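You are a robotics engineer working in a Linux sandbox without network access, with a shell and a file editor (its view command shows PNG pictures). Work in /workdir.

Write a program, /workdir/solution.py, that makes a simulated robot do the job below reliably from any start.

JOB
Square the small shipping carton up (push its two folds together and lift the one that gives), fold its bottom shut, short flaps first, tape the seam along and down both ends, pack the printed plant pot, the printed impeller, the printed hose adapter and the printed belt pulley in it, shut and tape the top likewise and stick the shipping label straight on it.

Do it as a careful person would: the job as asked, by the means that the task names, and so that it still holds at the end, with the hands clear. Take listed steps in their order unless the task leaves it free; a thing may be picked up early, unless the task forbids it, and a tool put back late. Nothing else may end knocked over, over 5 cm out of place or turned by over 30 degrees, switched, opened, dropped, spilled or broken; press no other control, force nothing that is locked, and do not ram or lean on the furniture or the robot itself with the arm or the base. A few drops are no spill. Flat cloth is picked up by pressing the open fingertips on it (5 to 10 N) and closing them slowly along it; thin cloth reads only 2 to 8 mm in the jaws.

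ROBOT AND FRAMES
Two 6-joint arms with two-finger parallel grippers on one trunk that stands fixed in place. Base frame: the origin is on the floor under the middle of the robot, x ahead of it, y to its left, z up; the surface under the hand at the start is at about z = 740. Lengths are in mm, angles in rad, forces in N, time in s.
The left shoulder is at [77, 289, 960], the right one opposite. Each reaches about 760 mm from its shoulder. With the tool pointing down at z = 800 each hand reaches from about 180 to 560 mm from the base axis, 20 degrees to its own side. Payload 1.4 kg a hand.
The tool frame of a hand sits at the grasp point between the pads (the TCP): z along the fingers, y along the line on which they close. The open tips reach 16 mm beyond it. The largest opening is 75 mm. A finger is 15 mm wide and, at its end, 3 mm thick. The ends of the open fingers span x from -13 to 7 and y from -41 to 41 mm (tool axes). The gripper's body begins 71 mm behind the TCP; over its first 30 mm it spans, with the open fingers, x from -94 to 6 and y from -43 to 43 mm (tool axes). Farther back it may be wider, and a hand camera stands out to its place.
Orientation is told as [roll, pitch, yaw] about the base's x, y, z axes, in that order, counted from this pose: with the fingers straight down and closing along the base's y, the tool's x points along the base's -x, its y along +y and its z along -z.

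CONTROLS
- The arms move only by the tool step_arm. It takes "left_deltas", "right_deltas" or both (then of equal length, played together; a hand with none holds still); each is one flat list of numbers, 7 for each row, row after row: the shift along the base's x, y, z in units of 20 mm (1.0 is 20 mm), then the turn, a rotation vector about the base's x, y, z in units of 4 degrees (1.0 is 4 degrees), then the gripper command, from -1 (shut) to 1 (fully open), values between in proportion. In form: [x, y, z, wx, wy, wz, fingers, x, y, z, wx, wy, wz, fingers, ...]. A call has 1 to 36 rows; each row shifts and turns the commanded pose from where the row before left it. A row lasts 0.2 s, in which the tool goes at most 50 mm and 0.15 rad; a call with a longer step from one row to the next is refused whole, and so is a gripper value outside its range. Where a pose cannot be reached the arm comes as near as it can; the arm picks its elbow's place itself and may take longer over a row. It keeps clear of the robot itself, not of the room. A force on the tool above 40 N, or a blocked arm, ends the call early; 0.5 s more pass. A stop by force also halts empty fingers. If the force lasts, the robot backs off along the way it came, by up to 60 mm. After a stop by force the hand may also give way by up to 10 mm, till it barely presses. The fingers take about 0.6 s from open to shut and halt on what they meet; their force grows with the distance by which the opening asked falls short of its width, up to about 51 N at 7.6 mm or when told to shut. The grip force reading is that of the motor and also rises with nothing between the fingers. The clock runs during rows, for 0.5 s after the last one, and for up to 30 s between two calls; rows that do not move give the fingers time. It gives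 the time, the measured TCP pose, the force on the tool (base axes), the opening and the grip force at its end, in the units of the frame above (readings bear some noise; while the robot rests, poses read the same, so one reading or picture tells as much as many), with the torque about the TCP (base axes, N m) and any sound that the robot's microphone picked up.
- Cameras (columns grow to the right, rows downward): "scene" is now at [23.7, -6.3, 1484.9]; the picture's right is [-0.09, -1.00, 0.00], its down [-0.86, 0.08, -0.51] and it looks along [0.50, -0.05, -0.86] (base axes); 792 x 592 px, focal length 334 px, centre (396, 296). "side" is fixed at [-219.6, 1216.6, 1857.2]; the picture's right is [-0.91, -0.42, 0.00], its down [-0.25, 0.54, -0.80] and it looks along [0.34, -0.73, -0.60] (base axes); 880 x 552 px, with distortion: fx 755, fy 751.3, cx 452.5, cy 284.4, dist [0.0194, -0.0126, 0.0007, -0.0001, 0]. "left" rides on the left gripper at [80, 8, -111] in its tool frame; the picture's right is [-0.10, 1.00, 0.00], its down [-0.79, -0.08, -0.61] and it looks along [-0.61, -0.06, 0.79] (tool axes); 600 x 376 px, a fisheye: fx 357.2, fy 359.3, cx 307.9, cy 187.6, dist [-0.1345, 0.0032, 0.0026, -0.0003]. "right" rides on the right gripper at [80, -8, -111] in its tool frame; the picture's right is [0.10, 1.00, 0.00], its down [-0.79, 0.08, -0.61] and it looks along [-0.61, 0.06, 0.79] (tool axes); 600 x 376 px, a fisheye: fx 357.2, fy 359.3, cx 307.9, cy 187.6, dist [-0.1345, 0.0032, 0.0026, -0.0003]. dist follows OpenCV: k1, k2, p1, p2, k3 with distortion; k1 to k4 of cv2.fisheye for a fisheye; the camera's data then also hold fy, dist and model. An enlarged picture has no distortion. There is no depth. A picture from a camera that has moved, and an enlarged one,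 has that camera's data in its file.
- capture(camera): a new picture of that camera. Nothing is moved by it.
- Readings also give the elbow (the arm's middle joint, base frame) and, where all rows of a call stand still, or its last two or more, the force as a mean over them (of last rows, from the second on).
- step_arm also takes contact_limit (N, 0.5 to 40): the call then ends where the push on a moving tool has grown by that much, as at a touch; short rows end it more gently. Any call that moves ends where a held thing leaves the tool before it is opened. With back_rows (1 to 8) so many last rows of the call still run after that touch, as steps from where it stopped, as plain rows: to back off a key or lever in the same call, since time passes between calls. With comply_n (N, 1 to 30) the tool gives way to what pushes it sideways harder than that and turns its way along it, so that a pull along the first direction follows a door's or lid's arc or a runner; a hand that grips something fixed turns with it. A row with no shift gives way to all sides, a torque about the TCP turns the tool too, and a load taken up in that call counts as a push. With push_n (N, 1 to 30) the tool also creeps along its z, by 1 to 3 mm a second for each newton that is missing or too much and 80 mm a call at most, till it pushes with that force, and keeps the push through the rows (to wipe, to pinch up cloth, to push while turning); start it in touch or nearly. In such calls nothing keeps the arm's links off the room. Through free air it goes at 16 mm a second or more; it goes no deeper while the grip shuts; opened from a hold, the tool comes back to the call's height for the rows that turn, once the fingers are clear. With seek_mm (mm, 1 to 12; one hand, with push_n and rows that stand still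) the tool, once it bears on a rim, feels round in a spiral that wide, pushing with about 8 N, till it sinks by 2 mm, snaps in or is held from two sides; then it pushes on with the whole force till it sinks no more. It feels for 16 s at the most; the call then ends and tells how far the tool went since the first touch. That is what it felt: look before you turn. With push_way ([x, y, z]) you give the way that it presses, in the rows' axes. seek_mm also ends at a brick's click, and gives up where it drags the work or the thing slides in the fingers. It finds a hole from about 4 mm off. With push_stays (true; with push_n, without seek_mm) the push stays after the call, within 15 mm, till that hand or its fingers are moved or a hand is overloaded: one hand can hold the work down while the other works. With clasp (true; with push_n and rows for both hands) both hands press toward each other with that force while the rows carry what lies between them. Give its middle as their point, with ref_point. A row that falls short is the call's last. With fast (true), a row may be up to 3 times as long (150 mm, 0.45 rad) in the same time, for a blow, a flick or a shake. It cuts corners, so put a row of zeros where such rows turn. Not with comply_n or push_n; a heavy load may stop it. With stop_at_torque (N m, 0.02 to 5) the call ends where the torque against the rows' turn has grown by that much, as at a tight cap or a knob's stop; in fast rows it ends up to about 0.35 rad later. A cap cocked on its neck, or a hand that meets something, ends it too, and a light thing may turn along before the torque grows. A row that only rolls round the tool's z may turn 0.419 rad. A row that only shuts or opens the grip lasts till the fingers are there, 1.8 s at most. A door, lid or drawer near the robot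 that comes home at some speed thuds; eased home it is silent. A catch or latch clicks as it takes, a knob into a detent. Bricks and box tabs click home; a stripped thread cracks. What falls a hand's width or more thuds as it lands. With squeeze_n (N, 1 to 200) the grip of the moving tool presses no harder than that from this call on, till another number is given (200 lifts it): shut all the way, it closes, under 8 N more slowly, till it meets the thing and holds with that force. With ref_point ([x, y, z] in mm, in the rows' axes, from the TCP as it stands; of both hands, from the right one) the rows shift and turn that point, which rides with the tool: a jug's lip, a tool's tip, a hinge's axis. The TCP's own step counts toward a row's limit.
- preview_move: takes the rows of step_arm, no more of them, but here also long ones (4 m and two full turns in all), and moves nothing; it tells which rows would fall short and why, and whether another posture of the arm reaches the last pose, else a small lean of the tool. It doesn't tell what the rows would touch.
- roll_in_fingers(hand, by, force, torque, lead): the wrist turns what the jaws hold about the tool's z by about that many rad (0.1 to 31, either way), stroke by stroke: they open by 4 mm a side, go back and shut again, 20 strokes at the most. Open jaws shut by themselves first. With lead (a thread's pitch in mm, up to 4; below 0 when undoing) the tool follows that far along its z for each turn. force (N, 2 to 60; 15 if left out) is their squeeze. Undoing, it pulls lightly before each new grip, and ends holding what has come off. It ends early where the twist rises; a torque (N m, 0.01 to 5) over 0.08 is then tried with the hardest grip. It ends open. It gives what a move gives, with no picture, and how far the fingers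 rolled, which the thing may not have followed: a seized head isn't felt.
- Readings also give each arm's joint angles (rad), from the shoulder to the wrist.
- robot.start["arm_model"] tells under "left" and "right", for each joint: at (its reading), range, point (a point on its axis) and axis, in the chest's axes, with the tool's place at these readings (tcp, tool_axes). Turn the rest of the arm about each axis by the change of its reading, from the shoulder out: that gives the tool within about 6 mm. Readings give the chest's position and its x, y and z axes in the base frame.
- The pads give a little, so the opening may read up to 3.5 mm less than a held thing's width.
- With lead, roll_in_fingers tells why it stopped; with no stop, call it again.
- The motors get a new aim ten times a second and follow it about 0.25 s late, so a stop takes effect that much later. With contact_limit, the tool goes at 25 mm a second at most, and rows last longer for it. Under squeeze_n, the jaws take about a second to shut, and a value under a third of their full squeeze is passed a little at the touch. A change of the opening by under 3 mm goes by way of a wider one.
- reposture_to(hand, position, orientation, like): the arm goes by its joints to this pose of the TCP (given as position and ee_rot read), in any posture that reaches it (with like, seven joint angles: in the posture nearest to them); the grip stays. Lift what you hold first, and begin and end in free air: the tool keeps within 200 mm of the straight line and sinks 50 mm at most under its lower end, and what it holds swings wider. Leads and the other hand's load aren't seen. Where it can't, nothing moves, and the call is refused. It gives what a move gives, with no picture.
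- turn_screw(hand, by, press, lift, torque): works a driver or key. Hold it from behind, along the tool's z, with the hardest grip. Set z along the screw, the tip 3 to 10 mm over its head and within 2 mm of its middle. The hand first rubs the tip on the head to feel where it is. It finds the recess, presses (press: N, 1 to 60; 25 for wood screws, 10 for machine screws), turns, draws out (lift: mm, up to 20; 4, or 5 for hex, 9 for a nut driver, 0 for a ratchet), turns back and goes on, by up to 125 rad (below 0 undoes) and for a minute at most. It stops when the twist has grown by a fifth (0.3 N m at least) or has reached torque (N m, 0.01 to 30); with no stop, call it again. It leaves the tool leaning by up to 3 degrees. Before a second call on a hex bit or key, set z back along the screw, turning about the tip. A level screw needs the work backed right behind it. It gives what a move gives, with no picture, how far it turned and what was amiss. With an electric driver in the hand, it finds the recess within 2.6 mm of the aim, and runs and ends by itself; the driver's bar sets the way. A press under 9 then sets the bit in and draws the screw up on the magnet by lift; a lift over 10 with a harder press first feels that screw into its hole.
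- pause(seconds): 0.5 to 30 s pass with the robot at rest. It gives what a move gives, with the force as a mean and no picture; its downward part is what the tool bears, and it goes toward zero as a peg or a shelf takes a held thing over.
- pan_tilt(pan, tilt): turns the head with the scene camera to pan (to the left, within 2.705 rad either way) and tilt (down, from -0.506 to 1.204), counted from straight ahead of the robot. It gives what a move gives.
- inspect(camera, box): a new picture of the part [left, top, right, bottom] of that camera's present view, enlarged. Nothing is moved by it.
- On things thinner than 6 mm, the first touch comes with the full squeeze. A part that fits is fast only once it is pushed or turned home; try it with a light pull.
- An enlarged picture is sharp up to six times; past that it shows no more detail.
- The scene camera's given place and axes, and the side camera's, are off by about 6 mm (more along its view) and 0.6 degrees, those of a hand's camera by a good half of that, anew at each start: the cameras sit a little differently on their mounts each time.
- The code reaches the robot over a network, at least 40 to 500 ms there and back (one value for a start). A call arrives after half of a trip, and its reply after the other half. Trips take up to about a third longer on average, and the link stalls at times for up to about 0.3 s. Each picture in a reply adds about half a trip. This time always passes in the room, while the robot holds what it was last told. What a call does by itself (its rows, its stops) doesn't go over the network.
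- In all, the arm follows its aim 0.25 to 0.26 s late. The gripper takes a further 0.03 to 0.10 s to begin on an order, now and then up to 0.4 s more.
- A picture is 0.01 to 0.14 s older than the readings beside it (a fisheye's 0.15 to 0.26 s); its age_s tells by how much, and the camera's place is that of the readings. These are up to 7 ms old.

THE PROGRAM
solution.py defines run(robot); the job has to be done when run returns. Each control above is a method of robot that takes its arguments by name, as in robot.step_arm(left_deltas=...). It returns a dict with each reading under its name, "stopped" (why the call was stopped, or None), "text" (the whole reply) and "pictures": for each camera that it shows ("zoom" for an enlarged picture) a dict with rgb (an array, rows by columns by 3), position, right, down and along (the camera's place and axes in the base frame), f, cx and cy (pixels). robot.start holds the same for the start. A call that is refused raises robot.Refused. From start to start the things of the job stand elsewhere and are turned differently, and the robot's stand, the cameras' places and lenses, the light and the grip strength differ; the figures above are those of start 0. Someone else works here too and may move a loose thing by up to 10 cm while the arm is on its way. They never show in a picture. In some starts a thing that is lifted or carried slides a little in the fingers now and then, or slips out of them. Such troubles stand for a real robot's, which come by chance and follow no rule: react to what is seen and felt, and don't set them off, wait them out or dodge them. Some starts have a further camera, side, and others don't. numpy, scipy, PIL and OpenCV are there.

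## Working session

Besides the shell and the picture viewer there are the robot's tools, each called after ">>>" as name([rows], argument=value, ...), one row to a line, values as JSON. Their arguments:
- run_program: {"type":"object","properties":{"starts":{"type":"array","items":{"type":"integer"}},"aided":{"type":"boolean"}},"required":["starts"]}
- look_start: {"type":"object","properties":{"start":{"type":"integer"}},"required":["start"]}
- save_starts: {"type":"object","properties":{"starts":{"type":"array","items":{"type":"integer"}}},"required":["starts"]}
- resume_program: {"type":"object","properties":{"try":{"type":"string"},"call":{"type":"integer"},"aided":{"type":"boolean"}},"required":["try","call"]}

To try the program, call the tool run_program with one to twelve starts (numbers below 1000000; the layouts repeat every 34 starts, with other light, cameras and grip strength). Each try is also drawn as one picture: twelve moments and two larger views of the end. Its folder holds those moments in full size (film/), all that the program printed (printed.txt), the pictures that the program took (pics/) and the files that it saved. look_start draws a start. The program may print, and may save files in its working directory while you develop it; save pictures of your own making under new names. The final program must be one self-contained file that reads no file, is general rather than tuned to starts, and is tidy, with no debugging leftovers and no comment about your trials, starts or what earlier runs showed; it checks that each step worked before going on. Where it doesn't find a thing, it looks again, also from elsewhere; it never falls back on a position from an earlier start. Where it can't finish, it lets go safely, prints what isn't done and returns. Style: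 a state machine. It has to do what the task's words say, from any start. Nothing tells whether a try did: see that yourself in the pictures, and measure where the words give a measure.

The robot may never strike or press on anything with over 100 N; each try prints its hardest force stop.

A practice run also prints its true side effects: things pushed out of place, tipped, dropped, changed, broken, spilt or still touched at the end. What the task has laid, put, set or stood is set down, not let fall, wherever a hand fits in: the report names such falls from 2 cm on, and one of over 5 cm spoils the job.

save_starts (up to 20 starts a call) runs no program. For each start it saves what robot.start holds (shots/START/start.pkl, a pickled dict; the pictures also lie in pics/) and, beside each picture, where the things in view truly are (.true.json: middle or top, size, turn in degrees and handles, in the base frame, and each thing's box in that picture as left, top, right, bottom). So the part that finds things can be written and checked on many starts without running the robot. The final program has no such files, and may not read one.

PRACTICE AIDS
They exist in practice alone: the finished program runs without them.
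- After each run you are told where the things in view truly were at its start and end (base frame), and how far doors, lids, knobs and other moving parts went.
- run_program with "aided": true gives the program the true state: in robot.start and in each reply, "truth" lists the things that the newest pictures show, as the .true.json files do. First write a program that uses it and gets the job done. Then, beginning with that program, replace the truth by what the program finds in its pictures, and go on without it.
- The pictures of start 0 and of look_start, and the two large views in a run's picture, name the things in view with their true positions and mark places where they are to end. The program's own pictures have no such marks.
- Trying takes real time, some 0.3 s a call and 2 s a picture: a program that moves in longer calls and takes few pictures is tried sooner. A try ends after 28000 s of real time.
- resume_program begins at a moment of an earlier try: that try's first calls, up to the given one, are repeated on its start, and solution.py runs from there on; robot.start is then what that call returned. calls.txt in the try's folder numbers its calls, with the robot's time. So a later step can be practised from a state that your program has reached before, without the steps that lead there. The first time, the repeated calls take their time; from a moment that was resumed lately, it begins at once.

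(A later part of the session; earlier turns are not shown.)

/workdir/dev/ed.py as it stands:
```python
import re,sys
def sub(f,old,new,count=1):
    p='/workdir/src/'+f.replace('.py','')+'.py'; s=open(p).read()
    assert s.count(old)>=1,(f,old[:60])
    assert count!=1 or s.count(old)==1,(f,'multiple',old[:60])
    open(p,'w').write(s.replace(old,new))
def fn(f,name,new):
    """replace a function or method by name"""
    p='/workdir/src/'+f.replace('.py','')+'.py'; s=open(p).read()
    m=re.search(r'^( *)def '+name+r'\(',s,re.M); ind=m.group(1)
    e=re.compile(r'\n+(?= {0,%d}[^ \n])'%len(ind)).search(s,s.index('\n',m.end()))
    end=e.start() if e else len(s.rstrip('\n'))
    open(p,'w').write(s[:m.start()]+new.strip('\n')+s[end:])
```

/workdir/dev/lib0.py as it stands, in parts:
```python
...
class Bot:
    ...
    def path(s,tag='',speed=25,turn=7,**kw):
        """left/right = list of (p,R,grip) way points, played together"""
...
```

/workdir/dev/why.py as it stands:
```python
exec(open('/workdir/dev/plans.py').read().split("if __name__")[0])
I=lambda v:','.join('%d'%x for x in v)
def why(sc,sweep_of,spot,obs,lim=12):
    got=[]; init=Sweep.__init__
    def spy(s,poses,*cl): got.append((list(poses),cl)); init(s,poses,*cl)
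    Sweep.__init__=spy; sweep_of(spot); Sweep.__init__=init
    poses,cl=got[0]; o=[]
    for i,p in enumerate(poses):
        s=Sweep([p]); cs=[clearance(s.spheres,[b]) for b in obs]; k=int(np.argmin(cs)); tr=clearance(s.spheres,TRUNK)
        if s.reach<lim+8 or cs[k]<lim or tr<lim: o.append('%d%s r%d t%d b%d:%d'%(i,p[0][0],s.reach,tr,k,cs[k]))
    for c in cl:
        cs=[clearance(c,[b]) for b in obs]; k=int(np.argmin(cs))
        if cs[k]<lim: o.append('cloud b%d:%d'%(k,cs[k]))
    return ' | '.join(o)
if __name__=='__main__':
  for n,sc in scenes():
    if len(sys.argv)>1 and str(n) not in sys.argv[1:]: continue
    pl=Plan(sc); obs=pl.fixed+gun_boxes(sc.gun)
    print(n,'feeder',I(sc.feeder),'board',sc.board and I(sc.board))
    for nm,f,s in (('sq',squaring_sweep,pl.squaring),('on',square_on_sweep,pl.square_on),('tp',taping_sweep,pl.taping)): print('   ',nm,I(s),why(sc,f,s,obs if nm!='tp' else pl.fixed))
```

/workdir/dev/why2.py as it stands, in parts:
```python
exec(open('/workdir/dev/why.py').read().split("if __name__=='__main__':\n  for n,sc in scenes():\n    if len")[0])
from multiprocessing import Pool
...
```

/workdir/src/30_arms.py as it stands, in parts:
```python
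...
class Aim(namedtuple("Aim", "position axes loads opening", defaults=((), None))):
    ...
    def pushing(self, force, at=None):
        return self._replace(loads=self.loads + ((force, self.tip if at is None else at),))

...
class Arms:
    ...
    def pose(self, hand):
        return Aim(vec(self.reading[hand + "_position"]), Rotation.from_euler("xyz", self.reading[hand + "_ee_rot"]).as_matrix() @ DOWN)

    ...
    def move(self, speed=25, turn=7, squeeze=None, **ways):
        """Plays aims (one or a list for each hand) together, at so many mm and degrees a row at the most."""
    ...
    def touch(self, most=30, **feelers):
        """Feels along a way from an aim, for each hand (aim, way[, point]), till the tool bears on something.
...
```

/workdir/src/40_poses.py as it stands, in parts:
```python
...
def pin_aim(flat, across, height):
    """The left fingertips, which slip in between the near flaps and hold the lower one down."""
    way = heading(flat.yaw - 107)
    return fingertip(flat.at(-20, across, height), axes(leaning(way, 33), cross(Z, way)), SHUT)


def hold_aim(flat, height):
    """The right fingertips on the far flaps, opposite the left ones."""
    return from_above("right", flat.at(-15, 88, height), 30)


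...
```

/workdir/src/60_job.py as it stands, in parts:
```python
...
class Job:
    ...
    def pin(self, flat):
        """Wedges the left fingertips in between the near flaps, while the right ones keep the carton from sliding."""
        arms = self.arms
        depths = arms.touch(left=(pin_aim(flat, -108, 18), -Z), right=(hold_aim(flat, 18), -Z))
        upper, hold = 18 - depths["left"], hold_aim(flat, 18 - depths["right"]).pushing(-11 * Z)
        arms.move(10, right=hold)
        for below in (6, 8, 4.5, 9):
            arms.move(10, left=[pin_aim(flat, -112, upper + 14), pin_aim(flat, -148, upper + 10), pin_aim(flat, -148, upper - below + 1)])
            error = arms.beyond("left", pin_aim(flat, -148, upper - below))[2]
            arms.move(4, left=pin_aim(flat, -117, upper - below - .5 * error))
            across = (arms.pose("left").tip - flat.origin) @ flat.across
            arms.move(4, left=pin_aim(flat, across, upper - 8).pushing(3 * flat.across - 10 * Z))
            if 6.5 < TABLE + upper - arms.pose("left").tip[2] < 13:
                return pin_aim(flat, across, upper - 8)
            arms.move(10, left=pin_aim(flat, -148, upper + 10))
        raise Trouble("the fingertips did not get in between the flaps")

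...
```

```bash
cd /workdir && cat src/00_geometry.py src/10_things.py; cat lg sm; cat dev/harness.py
```

```text
"""Make up a shipping carton, pack four printed parts in it, seal it and label it.

The job is a state machine (class Job). Each state looks before it acts, checks its result and names the next state.
Lengths are in mm and forces in N; angles are in degrees, except joint angles and the robot's own readings.
"""
import math
from collections import Counter, namedtuple
from contextlib import suppress

import cv2
import numpy as np
from scipy.optimize import least_squares, minimize
from scipy.spatial.transform import Rotation

X, Y, Z = np.eye(3)
HANDS = ("left", "right")
SIDE = {"left": 1, "right": -1}
OTHER = {"left": "right", "right": "left"}
TABLE = 740.0


class Trouble(Exception):
    """A step did not work; the state machine may try it again."""


# ---------------------------------------------------------------- geometry

def vec(*values):
    return np.array(values[0] if len(values) == 1 else values, float)


def norm(v):
    return math.sqrt(float(np.dot(v, v)))


def unit(v):
    return vec(v) / norm(v)


def level(v):
    return vec(v[0], v[1], 0)


def cross(a, b):
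    return vec(a[1] * b[2] - a[2] * b[1], a[2] * b[0] - a[0] * b[2], a[0] * b[1] - a[1] * b[0])


def sin(angle):
    return math.sin(math.radians(angle))


def cos(angle):
    return math.cos(math.radians(angle))


def wrap(angle, period=360):
    return (angle + period / 2) % period - period / 2


def heading(angle):
    return vec(cos(angle), sin(angle), 0)


def azimuth(v):
    return math.degrees(math.atan2(v[1], v[0]))


def rot(axis, angle):
    x, y, z = unit(axis)
    k = vec([0, -z, y], [z, 0, -x], [-y, x, 0])
    return np.eye(3) + sin(angle) * k + (1 - cos(angle)) * k @ k


def turn_between(a, b):
    """The rotation vector, in degrees, that turns axes a into axes b."""
    return np.degrees(Rotation.from_matrix(b @ a.T).as_rotvec())


def axes(z, x):
    """Right-handed axes with the given z, and x as near to the given one as can be."""
    z = unit(z)
    x = unit(x - z * (x @ z))
    return np.column_stack([x, cross(z, x), z])


def leaning(way, tilt):
    """The direction that is tilted from straight down towards a level way."""
    return sin(tilt) * way - cos(tilt) * Z


def steps(start, end, most):
    """Evenly spaced values after start, up to end, at most so far apart."""
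    return np.linspace(start, end, max(1, math.ceil(abs(end - start) / most)) + 1)[1:]


def corners(low, high):
    return vec([(x, y, z) for x in (low[0], high[0]) for y in (low[1], high[1]) for z in (low[2], high[2])])


def ring(x, y, z, radius, count=20):
    angles = np.linspace(0, 2 * math.pi, count, endpoint=False)
    return np.column_stack([x + radius * np.cos(angles), y + radius * np.sin(angles), np.full(count, z)])


def drum(x, y, radius, bottom, top):
    return np.vstack([ring(x, y, bottom, radius), ring(x, y, top, radius)])


def beads(a, b, radius, count):
    """A row of spheres (x, y, z, radius) from a to b."""
    return np.column_stack([np.linspace(a, b, count), np.full(count, radius)])


class Spot(namedtuple("Spot", "x y yaw")):
    """A place and a heading on the table."""

    @property
    def origin(self):
        return vec(self.x, self.y, TABLE)

    @property
    def axes(self):
        c, s = cos(self.yaw), sin(self.yaw)
        return vec([c, -s, 0], [s, c, 0], [0, 0, 1])

    @property
    def along(self):
        return heading(self.yaw)

    @property
    def across(self):
        """Square to the right of the heading: away from the robot, for a carton whose seam runs to the left."""
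        return heading(self.yaw - 90)

    def at(self, along=0, across=0, height=0):
        return self.origin + along * self.along + across * self.across + height * Z

    def put(self, points):
        """Points (or spheres) of a thing's own frame, x along the heading and z up from the table, in the base frame."""
        placed = np.array(points, float)
        placed[..., :3] = self.origin + placed[..., :3] @ self.axes.T
        return placed

    def towards(self, other, share):
        return Spot(self.x + share * (other.x - self.x), self.y + share * (other.y - self.y),
                    self.yaw + share * wrap(other.yaw - self.yaw))

    def turned(self, angle, about):
        return Spot(*(about + rot(Z, angle) @ (self.origin - about))[:2], self.yaw + angle)

    def off(self, other):
        """The distance and the angle to another spot."""
        return math.hypot(other.x - self.x, other.y - self.y), abs(wrap(other.yaw - self.yaw))


# ---------------------------------------------------------------- the shapes of things, each in its own frame

class Box:
    """An obstacle: a box between two corners, in the frame of a spot, optionally leaning back."""

    def __init__(self, spot, low, high, lean=0):
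        self.axes = spot.axes @ rot(Y, lean)
        self.centre = spot.origin + self.axes @ (vec(low) + vec(high)) / 2
        self.half = (vec(high) - vec(low)) / 2

    def corners(self):
        return self.centre + corners(-self.half, self.half) @ self.axes.T


def clearance(spheres, boxes):
    """The least distance between the spheres and the boxes; negative where they overlap."""
    if not boxes:
        return 999.0
    local = (spheres[:, :3] - vec([b.centre for b in boxes])[:, None]) @ vec([b.axes for b in boxes])
    out = np.abs(local) - vec([b.half for b in boxes])[:, None]
    distance = np.sqrt((np.maximum(out, 0) ** 2).sum(2)) + np.minimum(out.max(2), 0)
    return float((distance - spheres[:, 3]).min())


def separation(a, b):
    """The least distance between two sets of spheres."""
    return float((np.sqrt(((a[:, None, :3] - b[:, :3]) ** 2).sum(2)) - a[:, None, 3] - b[:, 3]).min())


ORIGIN = Spot(0, 0, 0)
PLATE_BACK, PLATE_FRONT, PLATE_SIDE, PLATE_TOP = -72.6, 153.7, 408.2, 893.0
TRUNK = [Box(ORIGIN, (PLATE_BACK, -PLATE_SIDE, 85), (PLATE_FRONT, PLATE_SIDE, PLATE_TOP - TABLE)),
         Box(ORIGIN, (-70, -30, 0), (-10, 30, 700)), Box(ORIGIN, (-70, -70, 690), (50, 70, 850))]

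# A part is a stack of drums (radius, bottom, top); it is gripped with the fingertips at grip height.
Part = namedtuple("Part", "name colour hand drums grip")
POT = Part("plant pot", "purple", "left", ((20.5, 0, 8), (23, 8, 17), (25.5, 17, 40), (24, 40, 48)), 22)
IMPELLER = Part("impeller", "red", "left", ((27, 0, 4), (25, 4, 20), (8, 20, 26)), 3)
ADAPTER = Part("hose adapter", "green", "right", ((22.5, 0, 18), (25, 18, 22), (16, 22, 38)), 6)
PULLEY = Part("belt pulley", "yellow", "right", ((23, 0, 3), (20, 3, 19), (23, 19, 22)), 6)
PARTS = (IMPELLER, PULLEY, ADAPTER, POT)


def part_size(part):
    return max(d[0] for d in part.drums), part.drums[-1][2]


def part_box(part, spot):
    radius, height = part_size(part)
    return Box(spot, (-radius, -radius, 0), (radius, radius, height))


# The tape gun lies on its side, x towards its roller; its own frame has z = 0 in the middle of the tape's width.
GUN_HALF = 29.0
GUN_ROLL = drum(33, 11, 51, -23, 26)
GUN_HANDLE = corners((-149, -26, -16), (-25, -8, 13))
GUN_ROLLER = drum(140, -49, 11, -24, 24)
ROLLER = vec(142, -51, 0)
GUN_TAPE = np.vstack([drum(142, -51, 12, -23, 24), drum(66, 20, 8, -23, 24)])
GUN_SPHERES = np.vstack([beads((-138, -17, 0), (-30, -17, 0), 18, 6), np.c_[ring(33, 11, 0, 24, 6), np.full(6, 34)],
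                         [(100, -22, 0, 28), (140, -47, -14, 16), (140, -47, 14, 16)]])


def gun_boxes(spot):
    return [Box(spot, (-153, -30, 0), (-20, -4, 48)), Box(spot, (-22, -47, 0), (90, 63, 60)),
            Box(spot, (90, -63, 0), (154, -5, 58))]


# The feeder's x points to the label's free end.
FEEDER = corners((-59, -60, 0), (59, 60, 75))
LABEL_LENGTH, LABEL_WIDTH, LABEL_HEIGHT, LABEL_AHEAD = 114.0, 76.0, 75.0, 26.0
LABEL = corners((-LABEL_LENGTH / 2, -LABEL_WIDTH / 2, 0), (LABEL_LENGTH / 2, LABEL_WIDTH / 2, 0))


def feeder_boxes(spot):
    return [Box(spot, (-59, -60, 0), (59, 60, 76)), Box(spot, (59, -39, 60), (84, 39, 78))]


# The instruction board leans back along its x; it is known by its brown pictures (to the left, up, radius).
BOARD_LEAN = 25
BOARD_PICTURES = ((148, 226, 28), (50, 228, 32), (-48, 228, 30), (-147, 228, 33), (148, 140, 35), (50, 142, 38),
                  (-49, 132, 34), (100, 52, 39), (-99, 50, 42))


def board_pictures(spot, grown=0):
    return [spot.put(ring(up, left, 0, radius + grown)[:, ::-1] @ rot(Y, BOARD_LEAN).T) for left, up, radius in BOARD_PICTURES]


def board_box(spot):
    return Box(spot, (0, -212, 0), (90, 212, 300), BOARD_LEAN)


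# The carton's x runs along its seam. Flat, its spot is the middle of the lower long wall.
END, FLANK, WALL, FLAP = 113.0, 77.0, 104.0, 75.0
TUBE = WALL / 2 + FLAP
UPSIDE_DOWN, UPRIGHT = 181.0, 108.0       # the height of the shut upper face, standing on the open flaps or on the bottom
FLAT_LOW, FLAT_HIGH, FLAT_SLOT = vec(-261, -TUBE, 0), vec(111, TUBE, 11), -42.0


def lying_shape(skew):
    """The carton on its long wall, with the end walls at an angle: 0 is flat and 90 is square."""
    top = vec(-150 * cos(skew), 0, max(150 * sin(skew) + 3, 11))
    low = corners((-END + 1, -TUBE, 0), (END - 1, TUBE, 0))[::2]
    return np.vstack([low, low + top])


def tube_shape(skew):
    """The carton on an open end, with the end walls at an angle to the long ones."""
    return corners((-END, -FLANK, 0), (END, FLANK, 2 * TUBE)) @ vec(X, (cos(skew), sin(skew), 0), Z)


def standing_shape(top, flaps=()):
    """The walls, and the upper flaps (left, right, near, far) folded in by their angles."""
    bodies = [corners((-END, -FLANK, 0), (END, FLANK, top - 3))]
    for angle, out, hinge, width in zip(flaps, (X, -X, Y, -Y), (END - 3, END - 3, FLANK, FLANK), (71, 71, 110, 110)):
        edge = hinge * out + (top - 4) * Z + width * np.outer((1, -1), cross(Z, out))
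        bodies.append(np.vstack([edge, edge + FLAP * (cos(angle) * Z - sin(angle) * out)]))
    return bodies


def room_boxes(bench):
    """The walls, the door beside the bench, and the next job's things beyond the yellow line."""
    return [Box(bench, (-900, -1200, -200), (700, -1010, 900)), Box(bench, (-900, -1200, -200), (-80, -905, 900)),
            Box(bench, (630, -1200, -200), (800, 900, 900)), Box(bench, (70, 40, 0), (300, 150, 45)),
            Box(bench, (50, 150, 0), (330, 700, 95)), Box(Spot(*bench.at(370, -220)[:2], bench.yaw), (0, -215, 0), (90, 215, 300), BOARD_LEAN)]


def table_box(bench):
    return Box(bench, (0, -1010, -40), (630, 900, 0))


def cloud(spot, low, high):
    """Points, as spheres of no size, that fill the lower and the upper face of a box."""
    x, y = (np.linspace(a, b, math.ceil((b - a) / 38) + 1) for a, b in zip(low[:2], high[:2]))
    return spot.put(np.stack(np.meshgrid(x, y, (low[2], high[2]), [0.]), -1).reshape(-1, 4))


#!/bin/bash
# lg run_number [start] [from pattern]
for d in /workdir/runs/$1_*${2}; do echo "=== $d"; grep -v '^  File\|^    \s*[~^a-zJ]' $d/log.txt | sed -n "/${3:-.}/,\$p" | cut -c1-190; done
#!/bin/bash
# sm run...   one-line-per-state summary
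for r in "$@"; do for d in /workdir/runs/${r}_*; do echo "=== $(basename $d): $(grep -o '^== [a-zA-Z_]*' $d/log.txt | cut -c4- | sed 's/crease_short_flaps/C/;s/spread_long_flaps/spl/;s/spread_short_flaps/sps/;s/fold_short_flaps/S/;s/fold_long_flaps/L/;s/make_room/mr/;s/survey/sv/;s/turn_over/to/;s/stand_up/su/;s/fetch_gun/fg/;s/check_tape/ct/;s/spread_flaps/sp/;s/return_gun/rg/;s/fetch_label/fl/;s/stick_label/sl/;s/smooth_label/sm/;s/recover/!/' | tr '\n' ' ')"
awk '/^#[0-9]/{n=$1} /^## |Error|stopped in/{print "    " n, substr($0,1,150)}' $d/log.txt | head -${N:-7}; done; done


# ---- development harness
import pickle as _pk, sys as _sys, glob as _glob, traceback as _tb, os as _os, json as _json
np.set_printoptions(precision=1,suppress=True,linewidth=170)
def _log(*a):
    with open('log.txt','a') as f: f.write(' '.join(map(str,a))+'\n')
_I=lambda v:','.join('%d'%round(float(x)) for x in v)
class _Rec:
    def __init__(s,robot): s._r=robot; s.Refused=robot.Refused; s.start=robot.start; s.n=0; s.truth={}; s.fresh={}
    def __getattr__(s,name):
        def f(**kw):
            s.n+=1; rep=getattr(s._r,name)(**kw)
            if rep.get('pictures'): s.fresh={t['name']:t for t in rep.get('truth',[])}; s.truth.update(s.fresh)
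            for l in rep['text'].split('\n'):
                if l.startswith('heard') or 'out of reach' in l or 'stopped in' in l: _log('   !',l[:180])
            return rep
        return f
def _caller():
    f=_sys._getframe(2)
    while f and not isinstance(f.f_locals.get('self'),Job) or f.f_code.co_name in ('travel','rest','feel','press'): f=f.f_back
    return '%s:%d'%(f.f_code.co_name[:10],f.f_lineno-_L0)
_L0=Job.run.__code__.co_firstlineno-int(_JOBLINE)
_move=Arms.move
def _lmove(s,*a,**k):
    try: _move(s,*a,**k)
    finally:
        o='#%d %ds %s %s'%(s.robot.n,s.reading['time_s'],_caller(),_sys._getframe(1).f_code.co_name[:3])
        for h in HANDS:
            if h in k:
                pt=s.aim[h].loads[0][1] if s.burden[h] and s.burden[h].weight>2 and s.aim[h].loads else None
                o+=' |%s %s e%s F%s w%.1f'%(h[0],_I(s.pose(h).tip),_I(s.beyond(h,s.aim[h],pt)),_I(s.reading[h+'_wrist_force']),s.width(h))
        _log(o)
Arms.move=_lmove
def _tc(R):
    T=R.fresh; N='small shipping carton'; o=''
    if N in T: o='C %s y%s t%s '%(_I(T[N]['centre']),T[N].get('yaw'),T[N].get('tilt'))
    if N+' inside' in T: o+='in %s '%_I(T[N+' inside']['top'])
    return o+' '.join('%s=%d'%(''.join(w[0] for w in n[22:].replace(' flap','').split()),t['now']) for n,t in sorted(T.items()) if n.startswith(N) and 'now' in t)
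def _wrap(name,show):
    g=globals()[name]
    def f(*a,**k):
        r=g(*a,**k); _log('   >',name,'#%d'%_R.n,show(r,a)); return r
    globals()[name]=f
_T=lambda n:(lambda t:t and _I(t['centre'])+' y%s t%s'%(t.get('yaw'),t.get('tilt')))(_R.fresh.get(n))
_wrap('fit_carton',lambda r,a:'%s %s q%.2f | %s'%(_I(r[0]),r[1],r[2],_tc(_R)))
_wrap('find_flat',lambda r,a:'%s | %s'%(r and _I(r),_T('small shipping carton')))
_wrap('find_gun',lambda r,a:'%s | %s'%(r and _I(r),_T(next((k for k in _R.fresh if 'gun' in k),''))))
_wrap('find_label',lambda r,a:'%s | %s'%(r and _I(r),_T('shipping label')))
_wrap('refine_gun',lambda r,a:'%s from %s | %s'%(r and _I(r),_I(a[1]),_T(next((k for k in _R.fresh if 'gun' in k),''))))
_wrap('refine_part',lambda r,a:'%s %s from %s | %s'%(a[1].name,r and _I(r),_I(a[2]),_T('printed '+a[1].name)))
_cv=Job.carton_view
def _lcv(s,*a):
    v=_cv(s,*a)
    if _sys._getframe(1).f_code.co_name not in ('look_at_carton','check_carton','stand_up','turn_over','look_at_lying_carton'): _log('   > view #%d'%_R.n,_tc(_R))
    return v
Job.carton_view=_lcv
class _Pk(_pk.Pickler):
    def persistent_id(s,o):
        if o is _R: return 'robot'
        if isinstance(o,Part): return 'part:'+o.name
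        if isinstance(o,type) and globals().get(o.__name__) is o and o is not Rotation: return 'class:'+o.__name__
class _Un(_pk.Unpickler):
    def persistent_load(s,k): return _R if k=='robot' else globals()[k[6:]] if k[0]=='c' else next(p for p in PARTS if p.name==k[5:])
def _key(r): return [round(float(x),1) for x in [r['time_s'],*r['left_position'],*r['right_position']]]
_MOST=4
def run(robot):
    global _R
    _R=_Rec(robot); job=None
    try:
        if robot.start['time_s']>1:
            best=min(((abs(vec(_json.load(open(f)))-_key(robot.start))@vec(.2,1,1,1,1,1,1),-_os.path.getmtime(f),f) for f in _glob.glob('/workdir/runs/*/snap_*.json')))
            f=best[2][:-4]+'pkl'; job,_R.n=_Un(open(f,'rb')).load(); _log('resumed',f,round(best[0],1),job.state); job.arms.reading=robot.start
            globals()["job"]=job; exec(_PATCH,globals())
        else: job=Job(_R)
        step=Job.step
        def lstep(s):
            _log('== %s call %d'%(s.state,_R.n)); name='snap_%03d_%s'%(_R.n,s.state)
            s.arms.reading={k:v for k,v in s.arms.reading.items() if k!='pictures'}
            if s.eyes.camera: s.eyes.camera.rgb=None
            _Pk(open(name+'.pkl','wb')).dump((s,_R.n)); _json.dump(_key(s.arms.reading),open(name+'.json','w'))
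            if s.state==_STOP or s.visits['recover',s.top]>=_MOST: raise SystemExit
            step(s)
            if s.state=='make_room' and name.endswith('survey'):
                p,sc=s.plan,s.scene; _log('plan',*map(_I,(p.squaring,p.square_on,p.taping,p.parking)),'bench',_I(sc.bench),'board',sc.board and _I(sc.board),'mount',s.eyes.mount)
                _pk.dump({**{k:getattr(sc,k) and tuple(getattr(sc,k)) for k in ('bench','board','feeder','gun','carton')},'parts':{p.name:tuple(v) for p,v in sc.parts.items()}},open('scene.pkl','wb'))
        Job.step=lstep; job.run(); _log('== end',job.state)
    except SystemExit: _log('== stopped')
    except Exception: _log('== EXC',_tb.format_exc()[-700:])
_wrap('refine_grip',lambda r,a:'%s'%(r and turn_between(a[2].axes,r.axes)))
_wrap('refine_label',lambda r,a:'%s from %s | %s %s'%(r and np.array(r),np.array(a[2]),_T('shipping label'),_tc(_R)))
_sd=Job.set_down
def _lsd(s,*a):
    r=_sd(s,*a); s.eyes.robot.capture(camera='scene'); _log('   > parts',[(n[8:12],_I(t['centre']),t.get('tilt')) for n,t in _R.fresh.items() if n.startswith('printed')],_tc(_R)[:50]); return r
Job.set_down=_lsd
def _stepwise(job,every=2,cam='side'):
    move=Arms.move
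    def m(*a,**k):
        L=[v for v in k.values() if isinstance(v,list)]
        n=len(L[0]) if L else 1
        if _sys._getframe(1).f_code.co_name in ('travel','touch'): return move(*a,**k)
        for i in range(0,n,every):
            move(*a,**{h:(v[i:i+every] if isinstance(v,list) else v) for h,v in k.items()})
            p=_R.capture(camera=cam)['pictures'][cam]; _log('   > step #%d'%_R.n,_tc(_R))
    Arms.move=m
_wrap('find_posture',lambda r,a:r[1])
def print(*a): _log('## ',*a)
_rs=Arms.resync
def _lrs(s,h):
    e=s.beyond(h,s.aim[h]); _rs(s,h); _log('   > resync',h,_I(e),'->',_I(s.beyond(h,s.aim[h])),s.reading['text'][:60].replace('\n',' '))
Arms.resync=_lrs
_wrap('taped_share',lambda r,a:'%.2f'%r)
```

```bash
cd /workdir && ./lg 097 | sed 's/ [bflr][btw]=.*//' | head -70; ls runs/097_start14/pics | head -60
```

```text
=== /workdir/runs/097_start14
resumed /workdir/runs/091_start14/snap_088_square.pkl 2.2 square
== square call 88
#89 137s square:401 m |l 366,-37,788 e1,-1,3 F-1,3,2 w0.0
#90 141s square:401 m |r 562,-32,787 e2,-1,2 F-10,-6,1 w0.0
   > fit_carton #91 470,-15,90 [] q0.94 | C 476,-15,742 y-91.0 t0 in 432,-14,818
#92 144s pin:384 m |l 364,-36,750 e0,0,2 F-3,5,2 w0.0 |r 570,-25,770 e10,6,22 F-11,-6,7 w0.0
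#93 145s pin:384 m |l 365,-36,748 e1,0,8 F-2,2,4 w0.0 |r 571,-26,773 e11,5,12 F0,1,0 w0.0
#94 147s pin:386 m |r 566,-28,768 e6,2,-4 F1,1,5 w0.0
   > step #95 C 484,-11,742 y-91.0 t0 in 440,-10,818
#96 150s pin:388 m |l 324,-35,756 e0,1,-3 F1,-4,-1 w0.0
   > step #97 C 484,-11,742 y-91.0 t0 in 440,-10,819
#98 151s pin:388 m |l 324,-37,745 e0,-1,2 F0,0,3 w0.0
   > step #99 C 484,-11,742 y-91.0 t0 in 440,-11,819
#100 153s pin:390 m |l 354,-34,742 e-1,1,1 F-2,3,0 w0.0
   > step #101 C 484,-11,742 y-91.0 t0 in 439,-11,819
#102 157s pin:392 m |l 353,-33,736 e-2,3,-4 F-4,2,9 w0.0
   > step #103 C 484,-11,742 y-91.0 t0 in 439,-11,818
#104 160s square:404 m |l 352,-32,735 e-2,4,-5 F-3,0,14 w0.0 |r 441,-297,780 e-1,1,0 F0,0,-2 w0.0
   > step #105 C 484,-11,742 y-91.0 t0 in 439,-11,819
#106 163s square:405 m |r 444,-296,740 e1,-1,4 F1,0,4 w0.0
#107 164s square:405 m |r 444,-296,739 e1,-1,9 F-1,-1,6 w0.0
#108 165s square:406 m |r 443,-295,741 e0,-2,-1 F4,0,-3 w0.0
   > step #109 C 484,-11,742 y-91.0 t0 in 439,-11,819
#110 167s square:407 m |r 443,-278,740 e1,-4,-2 F3,0,0 w0.0
#111 168s square:407 m |r 443,-272,741 e0,-4,-2 F4,-4,3 w0.0
#112 169s square:407 m |r 443,-271,741 e1,-9,-1 F5,-4,0 w0.0
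#113 171s raise_fold:422 m |l 352,-34,735 e-3,2,-5 F-5,3,13 w0.0 |r 440,-269,741 e-2,2,-2 F5,-5,-1 w0.0
   > step #114 C 484,-11,742 y-91.0 t0 in 440,-11,819
#115 173s raise_fold:422 m |l 352,-34,735 e-3,2,-5 F-6,6,14 w0.0 |r 440,-267,762 e-2,1,-6 F-1,-6,-1 w0.0
   > step #116 C 484,-11,742 y-91.0 t0 in 439,-11,819
#117 176s raise_fold:422 m |l 352,-33,735 e-2,2,-5 F-2,-1,12 w0.0 |r 432,-228,826 e-10,14,-2 F8,-1,-2 w0.0
   > step #118 C 487,3,742 y-93.0 t0 in 442,6,819
#119 180s raise_fold:422 m |l 352,-33,735 e-3,3,-6 F-4,3,13 w0.0 |r 434,-160,880 e-8,10,-2 F2,0,-1 w0.0
   > step #120 C 487,3,742 y-93.0 t0 in 442,6,819
#121 183s raise_fold:422 m |l 352,-33,735 e-3,2,-6 F-3,1,13 w0.0 |r 436,-73,885 e-6,8,2 F2,0,1 w0.0
   > step #122 C 487,3,742 y-93.0 t0 in 442,6,819
#123 187s raise_fold:422 m |l 352,-33,735 e-3,2,-6 F-5,0,15 w0.0 |r 432,-11,838 e-10,5,-6 F-10,-4,0 w0.0
   > step #124 C 487,3,742 y-93.0 t0 in 442,6,819
#125 188s raise_fold:422 m |l 352,-33,735 e-3,2,-6 F-3,0,13 w0.0 |r 432,-9,834 e-10,4,-6 F0,1,1 w0.0
   > step #126 C 487,3,742 y-93.0 t0 in 442,6,819
#128 199s raise_fold:424 m |l 352,-33,734 e-2,3,-6 F-3,1,12 w0.0 |r 444,-66,879 e2,1,-3 F4,0,-1 w0.0
   > step #129 C 487,3,742 y-93.0 t0 in 442,6,819
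#130 202s raise_fold:424 m |l 352,-33,734 e-2,3,-6 F-2,1,14 w0.0 |r 442,-144,885 e0,1,-4 F2,1,0 w0.0
   > step #131 C 487,3,742 y-93.0 t0 in 442,6,819
#132 204s raise_fold:424 m |l 352,-33,734 e-2,3,-6 F-3,2,14 w0.0 |r 442,-201,894 e0,1,-4 F1,1,0 w0.0
   > step #133 C 487,3,742 y-93.0 t0 in 442,6,819
#134 206s raise_fold:425 m |l 340,-26,785 e2,1,-3 F2,-2,-2 w0.0 |r 443,-227,894 e1,1,-4 F-1,1,-2 w0.0
   > step #135 C 487,3,742 y-93.0 t0 in 442,6,819
#136 212s raise_fold:426 m |l 396,302,1217 e2,2,-2 F1,-2,-3 w0.0 |r 395,-298,1218 e1,2,-2 F1,-1,2 w0.0
== stand_up call 136
== stopped
110_scene.json
110_scene.png
114_zoom.json
114_zoom.png
118_left.json
118_left.png
121_left.json
121_left.png
123_left.json
123_left.png
125_left.json
125_left.png
127_left.json
127_left.png
130_left.json
130_left.png
134_left.json
134_left.png
140_left.json
140_left.png
142_left.json
142_left.png
144_left.json
144_left.png
146_left.json
146_left.png
149_left.json
149_left.png
151_left.json
151_left.png
153_left.json
153_left.png
157_left.json
157_left.png
159_left.json
159_left.png
161_left.json
161_left.png
163_left.json
163_left.png
```

```bash
cd /workdir && for d in runs/091_* runs/087_*; do echo "$(basename $d) $(grep -A14 '^== square call' $d/log.txt | grep 'fit_carton\|pin:' | sed 's/ [bflr][btw]=.*//;s/ in [0-9].*//;s/ w0.0//g;s/ F[-0-9,]*//g;s/#[0-9]* [0-9]*s//;s/pin:[0-9]* [a-z]*//' | head -9 | tr '\n' ' ' | tr -s ' ' | cut -c1-420)"; done | head -14
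```

```text
091_start0  > fit_carton #68 459,-54,91 [] q0.96 | C 463,-55,742 y-91.0 t0 |l 359,-75,757 e2,-2,9 |r 555,-71,752 e2,-1,4 |l 359,-76,757 e2,-2,10 |r 554,-72,746 e1,-1,4 |l 360,-76,757 e3,-2,10 |r 555,-70,745 e2,0,9 |r 554,-72,744 e0,-1,-2 |l 318,-74,755 e1,-1,3 |l 333,-73,748 e-15,0,0 |l 331,-74,746 e-2,0,-3 
091_start10  > fit_carton #111 446,0,94 [] q0.95 | C 449,1,742 y-88.0 t0 |l 348,-28,761 e6,-3,13 |r 539,-10,750 e1,0,2 |l 348,-29,762 e5,-4,11 |r 539,-9,743 e1,1,3 |l 348,-29,762 e5,-4,10 |r 541,-9,741 e3,1,8 |r 539,-10,739 e1,0,-2 |l 304,-28,759 e1,-1,1 |l 328,-25,755 e-6,1,0 |l 326,-25,752 e-2,1,-2 
091_start11  > fit_carton #122 442,-18,90 [] q0.96 | C 446,-19,742 y-92.0 t0 |l 344,-38,761 e4,-3,13 |r 540,-35,756 e5,0,8 |l 344,-38,762 e5,-3,10 |r 540,-35,756 e5,1,10 |r 538,-36,753 e2,-1,-3 |l 300,-35,756 e0,0,0 |l 322,-33,754 e-8,1,-1 |l 320,-34,752 e-2,1,-2 
091_start14  > fit_carton #91 470,-15,90 [] q0.95 | C 476,-15,742 y-91.0 t0 |l 365,-37,750 e1,-1,2 |r 571,-25,771 e11,5,23 |l 365,-36,748 e1,-1,8 |r 571,-25,773 e11,6,12 |r 565,-27,767 e5,3,-6 |l 326,-37,746 e2,-1,3 |l 354,-34,741 e-1,2,1 |l 353,-32,736 e-1,3,-4 > fit_carton #123 467,-15,91 [] q0.92 | C 475,-15,742 y-88.0 t0 |l 365,-43,750 e1,0,2 |r 573,-24,771 e13,5,23 
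091_start15 
091_start16  > fit_carton #92 469,47,93 [] q0.96 | C 473,46,742 y-89.0 t0 |l 372,22,755 e3,-2,7 |r 574,33,762 e8,3,14 |l 373,21,755 e4,-2,10 |r 573,33,763 e8,3,11 |r 577,35,768 e0,0,0 > fit_carton #106 472,46,93 [] q0.96 | C 476,46,742 y-89.0 t0 |l 375,21,755 e2,-2,7 |r 576,32,763 e7,3,15 |l 376,20,755 e3,-2,10 |r 576,33,763 e7,3,11 |r 570,28,758 e1,-1,-6 |l 334,21,752 e1,-1,2 
091_start17  > fit_carton #91 465,33,91 [] q0.95 | |l 366,7,759 e5,-2,11 |r 562,18,759 e6,2,11 |r 566,19,762 e0,0,0 > fit_carton #104 473,32,91 [] q0.95 | |l 367,7,759 e4,-2,11 |r 564,19,760 e6,1,12 |r 560,16,756 e1,-2,-4 |l 323,7,755 e0,-1,2 |l 349,9,751 e-4,1,0 |l 347,9,749 e-2,0,-2 
091_start2  > fit_carton #67 441,-11,92 [] q0.97 | C 446,-12,742 y-90.0 t0 |l 342,-36,754 e1,-2,6 |r 538,-28,753 e2,0,5 |l 345,-36,754 e4,-2,9 |r 540,-27,752 e3,1,9 |r 538,-29,750 e1,-1,-2 |l 302,-36,751 e1,-2,2 |l 332,-33,747 e0,1,1 |l 331,-33,745 e-1,1,-1 
091_start22  > fit_carton #119 483,76,91 [] q0.95 | C 487,75,742 y-91.0 t0 |l 383,55,750 e2,-1,2 |r 586,61,768 e9,4,20 |l 385,54,749 e5,-2,9 |r 585,61,768 e8,4,10 |r 574,57,763 e-3,0,-5 |l 343,56,746 e2,0,2 |l 372,55,743 e0,0,1 |l 371,56,740 e-1,0,-1 
091_start3  > fit_carton #87 492,5,92 [] q0.94 | C 497,5,742 y-90.0 t0 |l 391,-17,749 e0,2,1 |r 593,-7,762 e7,4,14 |l 392,-19,746 e2,0,6 |r 593,-7,762 e6,4,10 |l 394,-19,746 e3,0,10 |r 592,-6,762 e6,4,10 |r 585,-11,757 e-1,-1,-5 |l 352,-20,742 e1,0,1 |l 379,-19,739 e-2,0,0 |l 379,-19,736 e-1,1,-1 
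091_start4  > fit_carton #116 503,-14,94 [] q0.96 | |l 402,-41,752 e1,-1,4 |r 599,-27,755 e2,1,7 |l 403,-41,750 e1,-1,8 |r 602,-27,755 e5,1,10 |r 594,-27,750 e-3,1,-4 |l 362,-43,749 e1,-1,3 |l 391,-40,745 e-1,0,3 |l 391,-39,741 e0,1,-1 
091_start8  > fit_carton #92 469,-58,92 [] q0.97 | C 474,-59,742 y-90.0 t0 |l 373,-82,759 e4,-4,11 |r 568,-73,760 e4,0,12 |r 565,-75,756 e1,-1,-4 |l 330,-80,757 e1,-1,3 |l 350,-77,751 e-9,1,0 |l 348,-78,749 e-2,1,-2 
087_start13  > fit_carton #117 450,-68,91 [] q0.93 | C 454,-68,742 y-91.0 t0 |l 351,-92,762 e3,-3,14 |r 547,-83,754 e2,2,6 |l 351,-92,763 e3,-3,10 |r 547,-83,754 e2,2,10 |r 544,-85,751 e0,0,-3 |l 309,-90,761 e1,-2,3 |l 319,-88,753 e-20,1,-2 |l 315,-89,751 e-4,-1,-4 
087_start2  > fit_carton #67 440,-12,92 [] q0.97 | C 445,-13,742 y-90.0 t0 |l 340,-38,754 e2,-1,6 |r 535,-29,753 e1,0,5 |l 342,-38,754 e4,-2,10 |r 537,-28,753 e2,1,9 |r 534,-30,750 e0,-1,-3 |l 300,-38,752 e1,-1,2 |l 329,-34,749 e-1,3,2 |l 327,-33,744 e-1,3,-2 
```

```bash
cd /workdir && cat > /tmp/e.py <<'EOF'
import sys
sys.path.insert(0,'/workdir/dev')
from ed import *
sub('60_job','''        depths = arms.touch(left=(pin_aim(flat, -108, 18), -Z), right=(hold_aim(flat, 18), -Z))
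        upper, hold = 18 - depths["left"], hold_aim(flat, 18 - depths["right"]).pushing(-11 * Z)
''','''        depths = arms.touch(40, left=(pin_aim(flat, -108, 22), -Z), right=(hold_aim(flat, 30), -Z))
        upper, hold = 22 - depths["left"], hold_aim(flat, 30 - depths["right"]).pushing(-11 * Z)
''')
sub('60_job','''            arms.move(4, left=pin_aim(flat, -117, upper - below - .5 * error))
            across = (arms.pose("left").tip - flat.origin) @ flat.across
''','''            for deep in (-117, -109, -101)[:1 + self.visits["square", self.top]]:
                arms.move(4, left=pin_aim(flat, deep, upper - below - .5 * error))
                across = (arms.pose("left").tip - flat.origin) @ flat.across
                if across < deep - 4:
                    break
''')
EOF
python3 /tmp/e.py && ./mk turn_over && python3 dev/why2.py sq,on,tp,pk,pa 2>&1 | tail -40
```

```text
08:30:56
0 on 416,-20,90: 13l r91 t60 b7:-4; pk 473,-507,-130 r33 t55 f17 w17 home109 imp>l
1 on 408,-40,90: 6l r43 t71 b7:3 | 9l r71 t66 b7:-3 | 10l r14 t65 b7:-6 | 13l r72 t62 b7:-4; pk 248,-384,-92 r63 t21 f29 w28 home86 imp>l(g536) bel>r hos>r
2 on 416,-20,90: 13l r91 t60 b7:-4; pk 281,-384,-93 r90 t54 f28 w30 home79 bel>r hos>r
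3 pk 563,-417,45 r29 t58 f16 w18 home156 imp>l hos>r
5 sq 504,-26,83: cloud b7:-3 | cloud b8:-3; pk 506,-474,38 r37 t63 f28 w25 home214 imp>l bel>r hos>r pla>l
6 sq 424,100,90: 0l r101 t-10 b8:246 | cloud b6:-4 | cloud b7:-5 | cloud b8:-3; on 400,0,90: 13l r103 t61 b7:-6; tp 394,-140,139: 2l r110 t-2 b6:219 | 8r r56 t-9 b1:155; pk 326,-450,-130 r34 t75 f24 w34 home45 hos>r
7 sq 500,-160,90: cloud b6:-1; on 476,-100,90: 3l r10 t62 b3:235 | 4l r6 t61 b3:191 | 8l r2 t61 b3:182 | 12l r6 t56 b3:157 | 15l r-12 t47 b8:244 | 17r r-49 t50 b6:99 | 18r r-54 t46 b6:74 | 21r r-12 t52 b6:96 | 22r r-17 t47 b6:71 | 25r r-23 t46 b6:76 | 26r r-33 t40 b6:52 | 32l r-70 t44 b8:249 | 33l r-33 t54 b8:275; tp 514,-140,139: 3l r2 t57 b8:246 | 11l r-32 t58 b8:296 | 14r r1 t59 b6:111; pk 260,-564,-130 r122 t76 f81 w-4 home342 bel>r hos>r(g896) !imp8135@581,-79 !pla39988@695,33
8 pk 473,-507,-130 r33 t55 f15 w18 home119 hos>r
9 on 402,-40,90: 9l r70 t66 b8:0 | 10l r9 t65 b8:19 | 12l r50 t66 b8:1 | 13l r72 t62 b8:-11; pk 452,-507,-130 r37 t59 f17 w12 home80 hos>r(g220)
10 pk 620,-405,-70 r24 t53 f7 w6 home131 imp>l hos>r pla>l
11 on 400,0,90: 13l r103 t61 b7:0; pk 452,-495,-130 r32 t59 f13 w22 home101 hos>r
12 on 432,20,90: 13l r66 t56 b8:0; pk 596,-360,-63 r16 t60 f7 w7 home81 hos>r
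13 pk 497,-519,-115 r34 t56 f26 w20 home181 imp>r(g282) hos>r pla>l
14 on 416,-20,90: 13l r91 t60 b8:-6; pk 518,-450,-107 r39 t57 f26 w22 home155 imp>l hos>r
15 pk 350,-372,-78 r84 t80 f28 w19 home80 imp>l bel>r hos>r pla>l
16 on 400,0,90: 13l r103 t61 b8:1; pk 530,-417,-107 r33 t55 f14 w24 home100 imp>l hos>r
17 pk 338,-384,-85 r102 t80 f22 w17 home85 imp>l(g258) bel>r hos>r pla>l
18 pk 281,-360,-85 r80 t43 f32 w25 home72 bel>r hos>r(g422) pla>l
19 pk 326,-372,-77 r83 t72 f24 w32 home109 bel>r hos>r pla>l !hos288@417,-467
20 pk 473,-507,-130 r33 t55 f19 w18 home125 imp>l
21 sq 438,-60,90: 0l r148 t3 b8:295; pk 530,-450,45 r28 t55 f17 w19 home95 imp>l hos>r pla>l
22 pk 383,-384,-85 r72 t77 f24 w16 home131 imp>l hos>r pla>l
23 pk 587,-303,60 r31 t54 f26 w12 home62 hos>r
24 pk 338,-372,-77 r81 t80 f31 w27 home150 bel>r hos>r pla>l
25 pk 281,-483,-92 r40 t58 f26 w34 home132 imp>l bel>r hos>r pla>l
26 pk 599,-426,-78 r28 t54 f40 w17 home147 imp>l hos>r
27 pk 530,-405,-107 r33 t55 f23 w22 home84 hos>r pla>l
28 on 416,-20,90: 13l r91 t60 b7:-4; pk 383,-495,-130 r45 t69 f29 w32 home111 hos>r
29 pk 485,-450,-115 r44 t60 f28 w22 home137 imp>l
30 pk 338,-384,-85 r102 t80 f27 w17 home91 imp>l bel>r hos>r pla>l
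31 pk 587,-291,60 r32 t55 f27 w14 home71 hos>r
32 pk 416,-384,-77 r66 t76 f25 w12 home122 bel>r hos>r !bel281@457,-309
33 pk 326,-393,-70 r34 t60 f17 w11 home116 imp>l bel>r hos>r pla>l
```

>>> resume_program(try="091_start14", call=88, aided=true)

```text
start 14: the program ran to its end; ended at 639 s after 234 calls; force stops 0; side effects: order box back bottom is still touched; order box front bottom is still touched; picture: runs/098_start14/film.png
truly, at the start (base frame, mm): small shipping carton middle [505.0, 58.0, 742.0], turned -78.0 degrees; printed plant pot middle [425.0, 374.0, 764.0], turned 14.0 degrees; small shipping carton inside top [462.0, 49.0, 818.0], turned -78.0 degrees; printed impeller middle [378.0, 241.0, 753.0], turned -127.0 degrees; printed hose adapter middle [444.0, -263.0, 759.0], turned 175.0 degrees; printed belt pulley middle [408.0, -430.0, 751.0], turned 77.0 degrees; shipping label middle [545.0, 311.0, 815.0], turned -74.0 degrees; small shipping carton back bottom flap middle [449.0, -106.0, 751.0], turned to 0.0 degrees (shut 90.0, open 0.0); small shipping carton front bottom flap middle [418.0, 41.0, 742.0], turned to 0.0 degrees (shut 90.0, open 0.0); small shipping carton left bottom flap middle [415.0, 76.0, 748.0], turned to 0.0 degrees (shut 90.0, open 0.0); small shipping carton back wall middle [536.0, -88.0, 751.0], turned to 178.0 degrees (shut 90.0, open 0.0); small shipping carton left wall middle [498.0, 93.0, 748.0], turned to 2.0 degrees (shut 90.0, open 0.0); small shipping carton back top flap middle [623.0, -70.0, 751.0], turned to 0.0 degrees (shut 90.0, open 0.0); small shipping carton left top flap middle [581.0, 110.0, 748.0], turned to 0.0 degrees (shut 90.0, open 0.0); small shipping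 carton front top flap middle [592.0, 76.0, 742.0], turned to 0.0 degrees (shut 90.0, open 0.0); label feeder middle [570.0, 318.0, 777.0], turned -74.0 degrees
truly, at the end (base frame, mm): small shipping carton middle [421.0, -97.0, 866.0], turned -44.0 degrees; printed plant pot middle [425.0, 374.0, 764.0], turned 14.0 degrees; small shipping carton inside top [475.0, -42.0, 911.0], turned -44.0 degrees; printed impeller middle [389.0, 290.0, 753.0], turned -178.0 degrees; printed hose adapter middle [389.0, -322.0, 759.0], turned 121.0 degrees; printed belt pulley middle [408.0, -430.0, 751.0], turned 77.0 degrees; shipping label middle [545.0, 311.0, 815.0], turned -74.0 degrees; small shipping carton left bottom flap middle [422.0, 10.0, 905.0], turned to 102.3 degrees (shut 90.0, open 0.0); small shipping carton front bottom flap middle [448.0, -70.0, 916.0], turned to 91.2 degrees (shut 90.0, open 0.0); small shipping carton back bottom flap middle [502.0, -14.0, 918.0], turned to 88.9 degrees (shut 90.0, open 0.0); small shipping carton left wall middle [395.0, 36.0, 866.0], turned to 90.1 degrees (shut 90.0, open 0.0); small shipping carton back wall middle [529.0, 13.0, 866.0], turned to 89.9 degrees (shut 90.0, open 0.0); small shipping carton right bottom flap middle [528.0, -95.0, 904.0], turned to 104.0 degrees (shut 90.0, open 0.0); small shipping carton left top flap middle [395.0, 36.0, 781.0], turned to 0.3 degrees (shut 90.0, open 0.0); small shipping carton front top flap middle [423.0, -96.0, 778.0], turned to 2.8 degrees (shut 90.0, open 0.0); small shipping carton back top flap middle [529.0, 13.0, 778.0], turned to -0.4 degrees (shut 90.0, open 0.0)
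truly, parts that move: small shipping carton back bottom flap turns from 90 (shut) to 0 (open) degrees: 0 at the start, 0 to 89 on the way, 88.9 at the end; small shipping carton front bottom flap turns from 90 (shut) to 0 (open) degrees: 0 at the start, -0.1 to 91.2 on the way, 91.2 at the end; small shipping carton left bottom flap turns from 90 (shut) to 0 (open) degrees: 0 at the start, 0 to 162 on the way, 102.3 at the end; small shipping carton back wall turns from 90 (shut) to 0 (open) degrees: 178 at the start, 45 to 178 on the way, 89.9 at the end; small shipping carton left wall turns from 90 (shut) to 0 (open) degrees: 2 at the start, 2 to 135 on the way, 90.1 at the end; small shipping carton back top flap turns from 90 (shut) to 0 (open) degrees: 0 at the start, -0.4 to 1.6 on the way, -0.4 at the end; small shipping carton left top flap turns from 90 (shut) to 0 (open) degrees: 0 at the start, 0 to 0.4 on the way, 0.3 at the end; small shipping carton front top flap turns from 90 (shut) to 0 (open) degrees: 0 at the start, -0.1 to 2.9 on the way, 2.8 at the end
```

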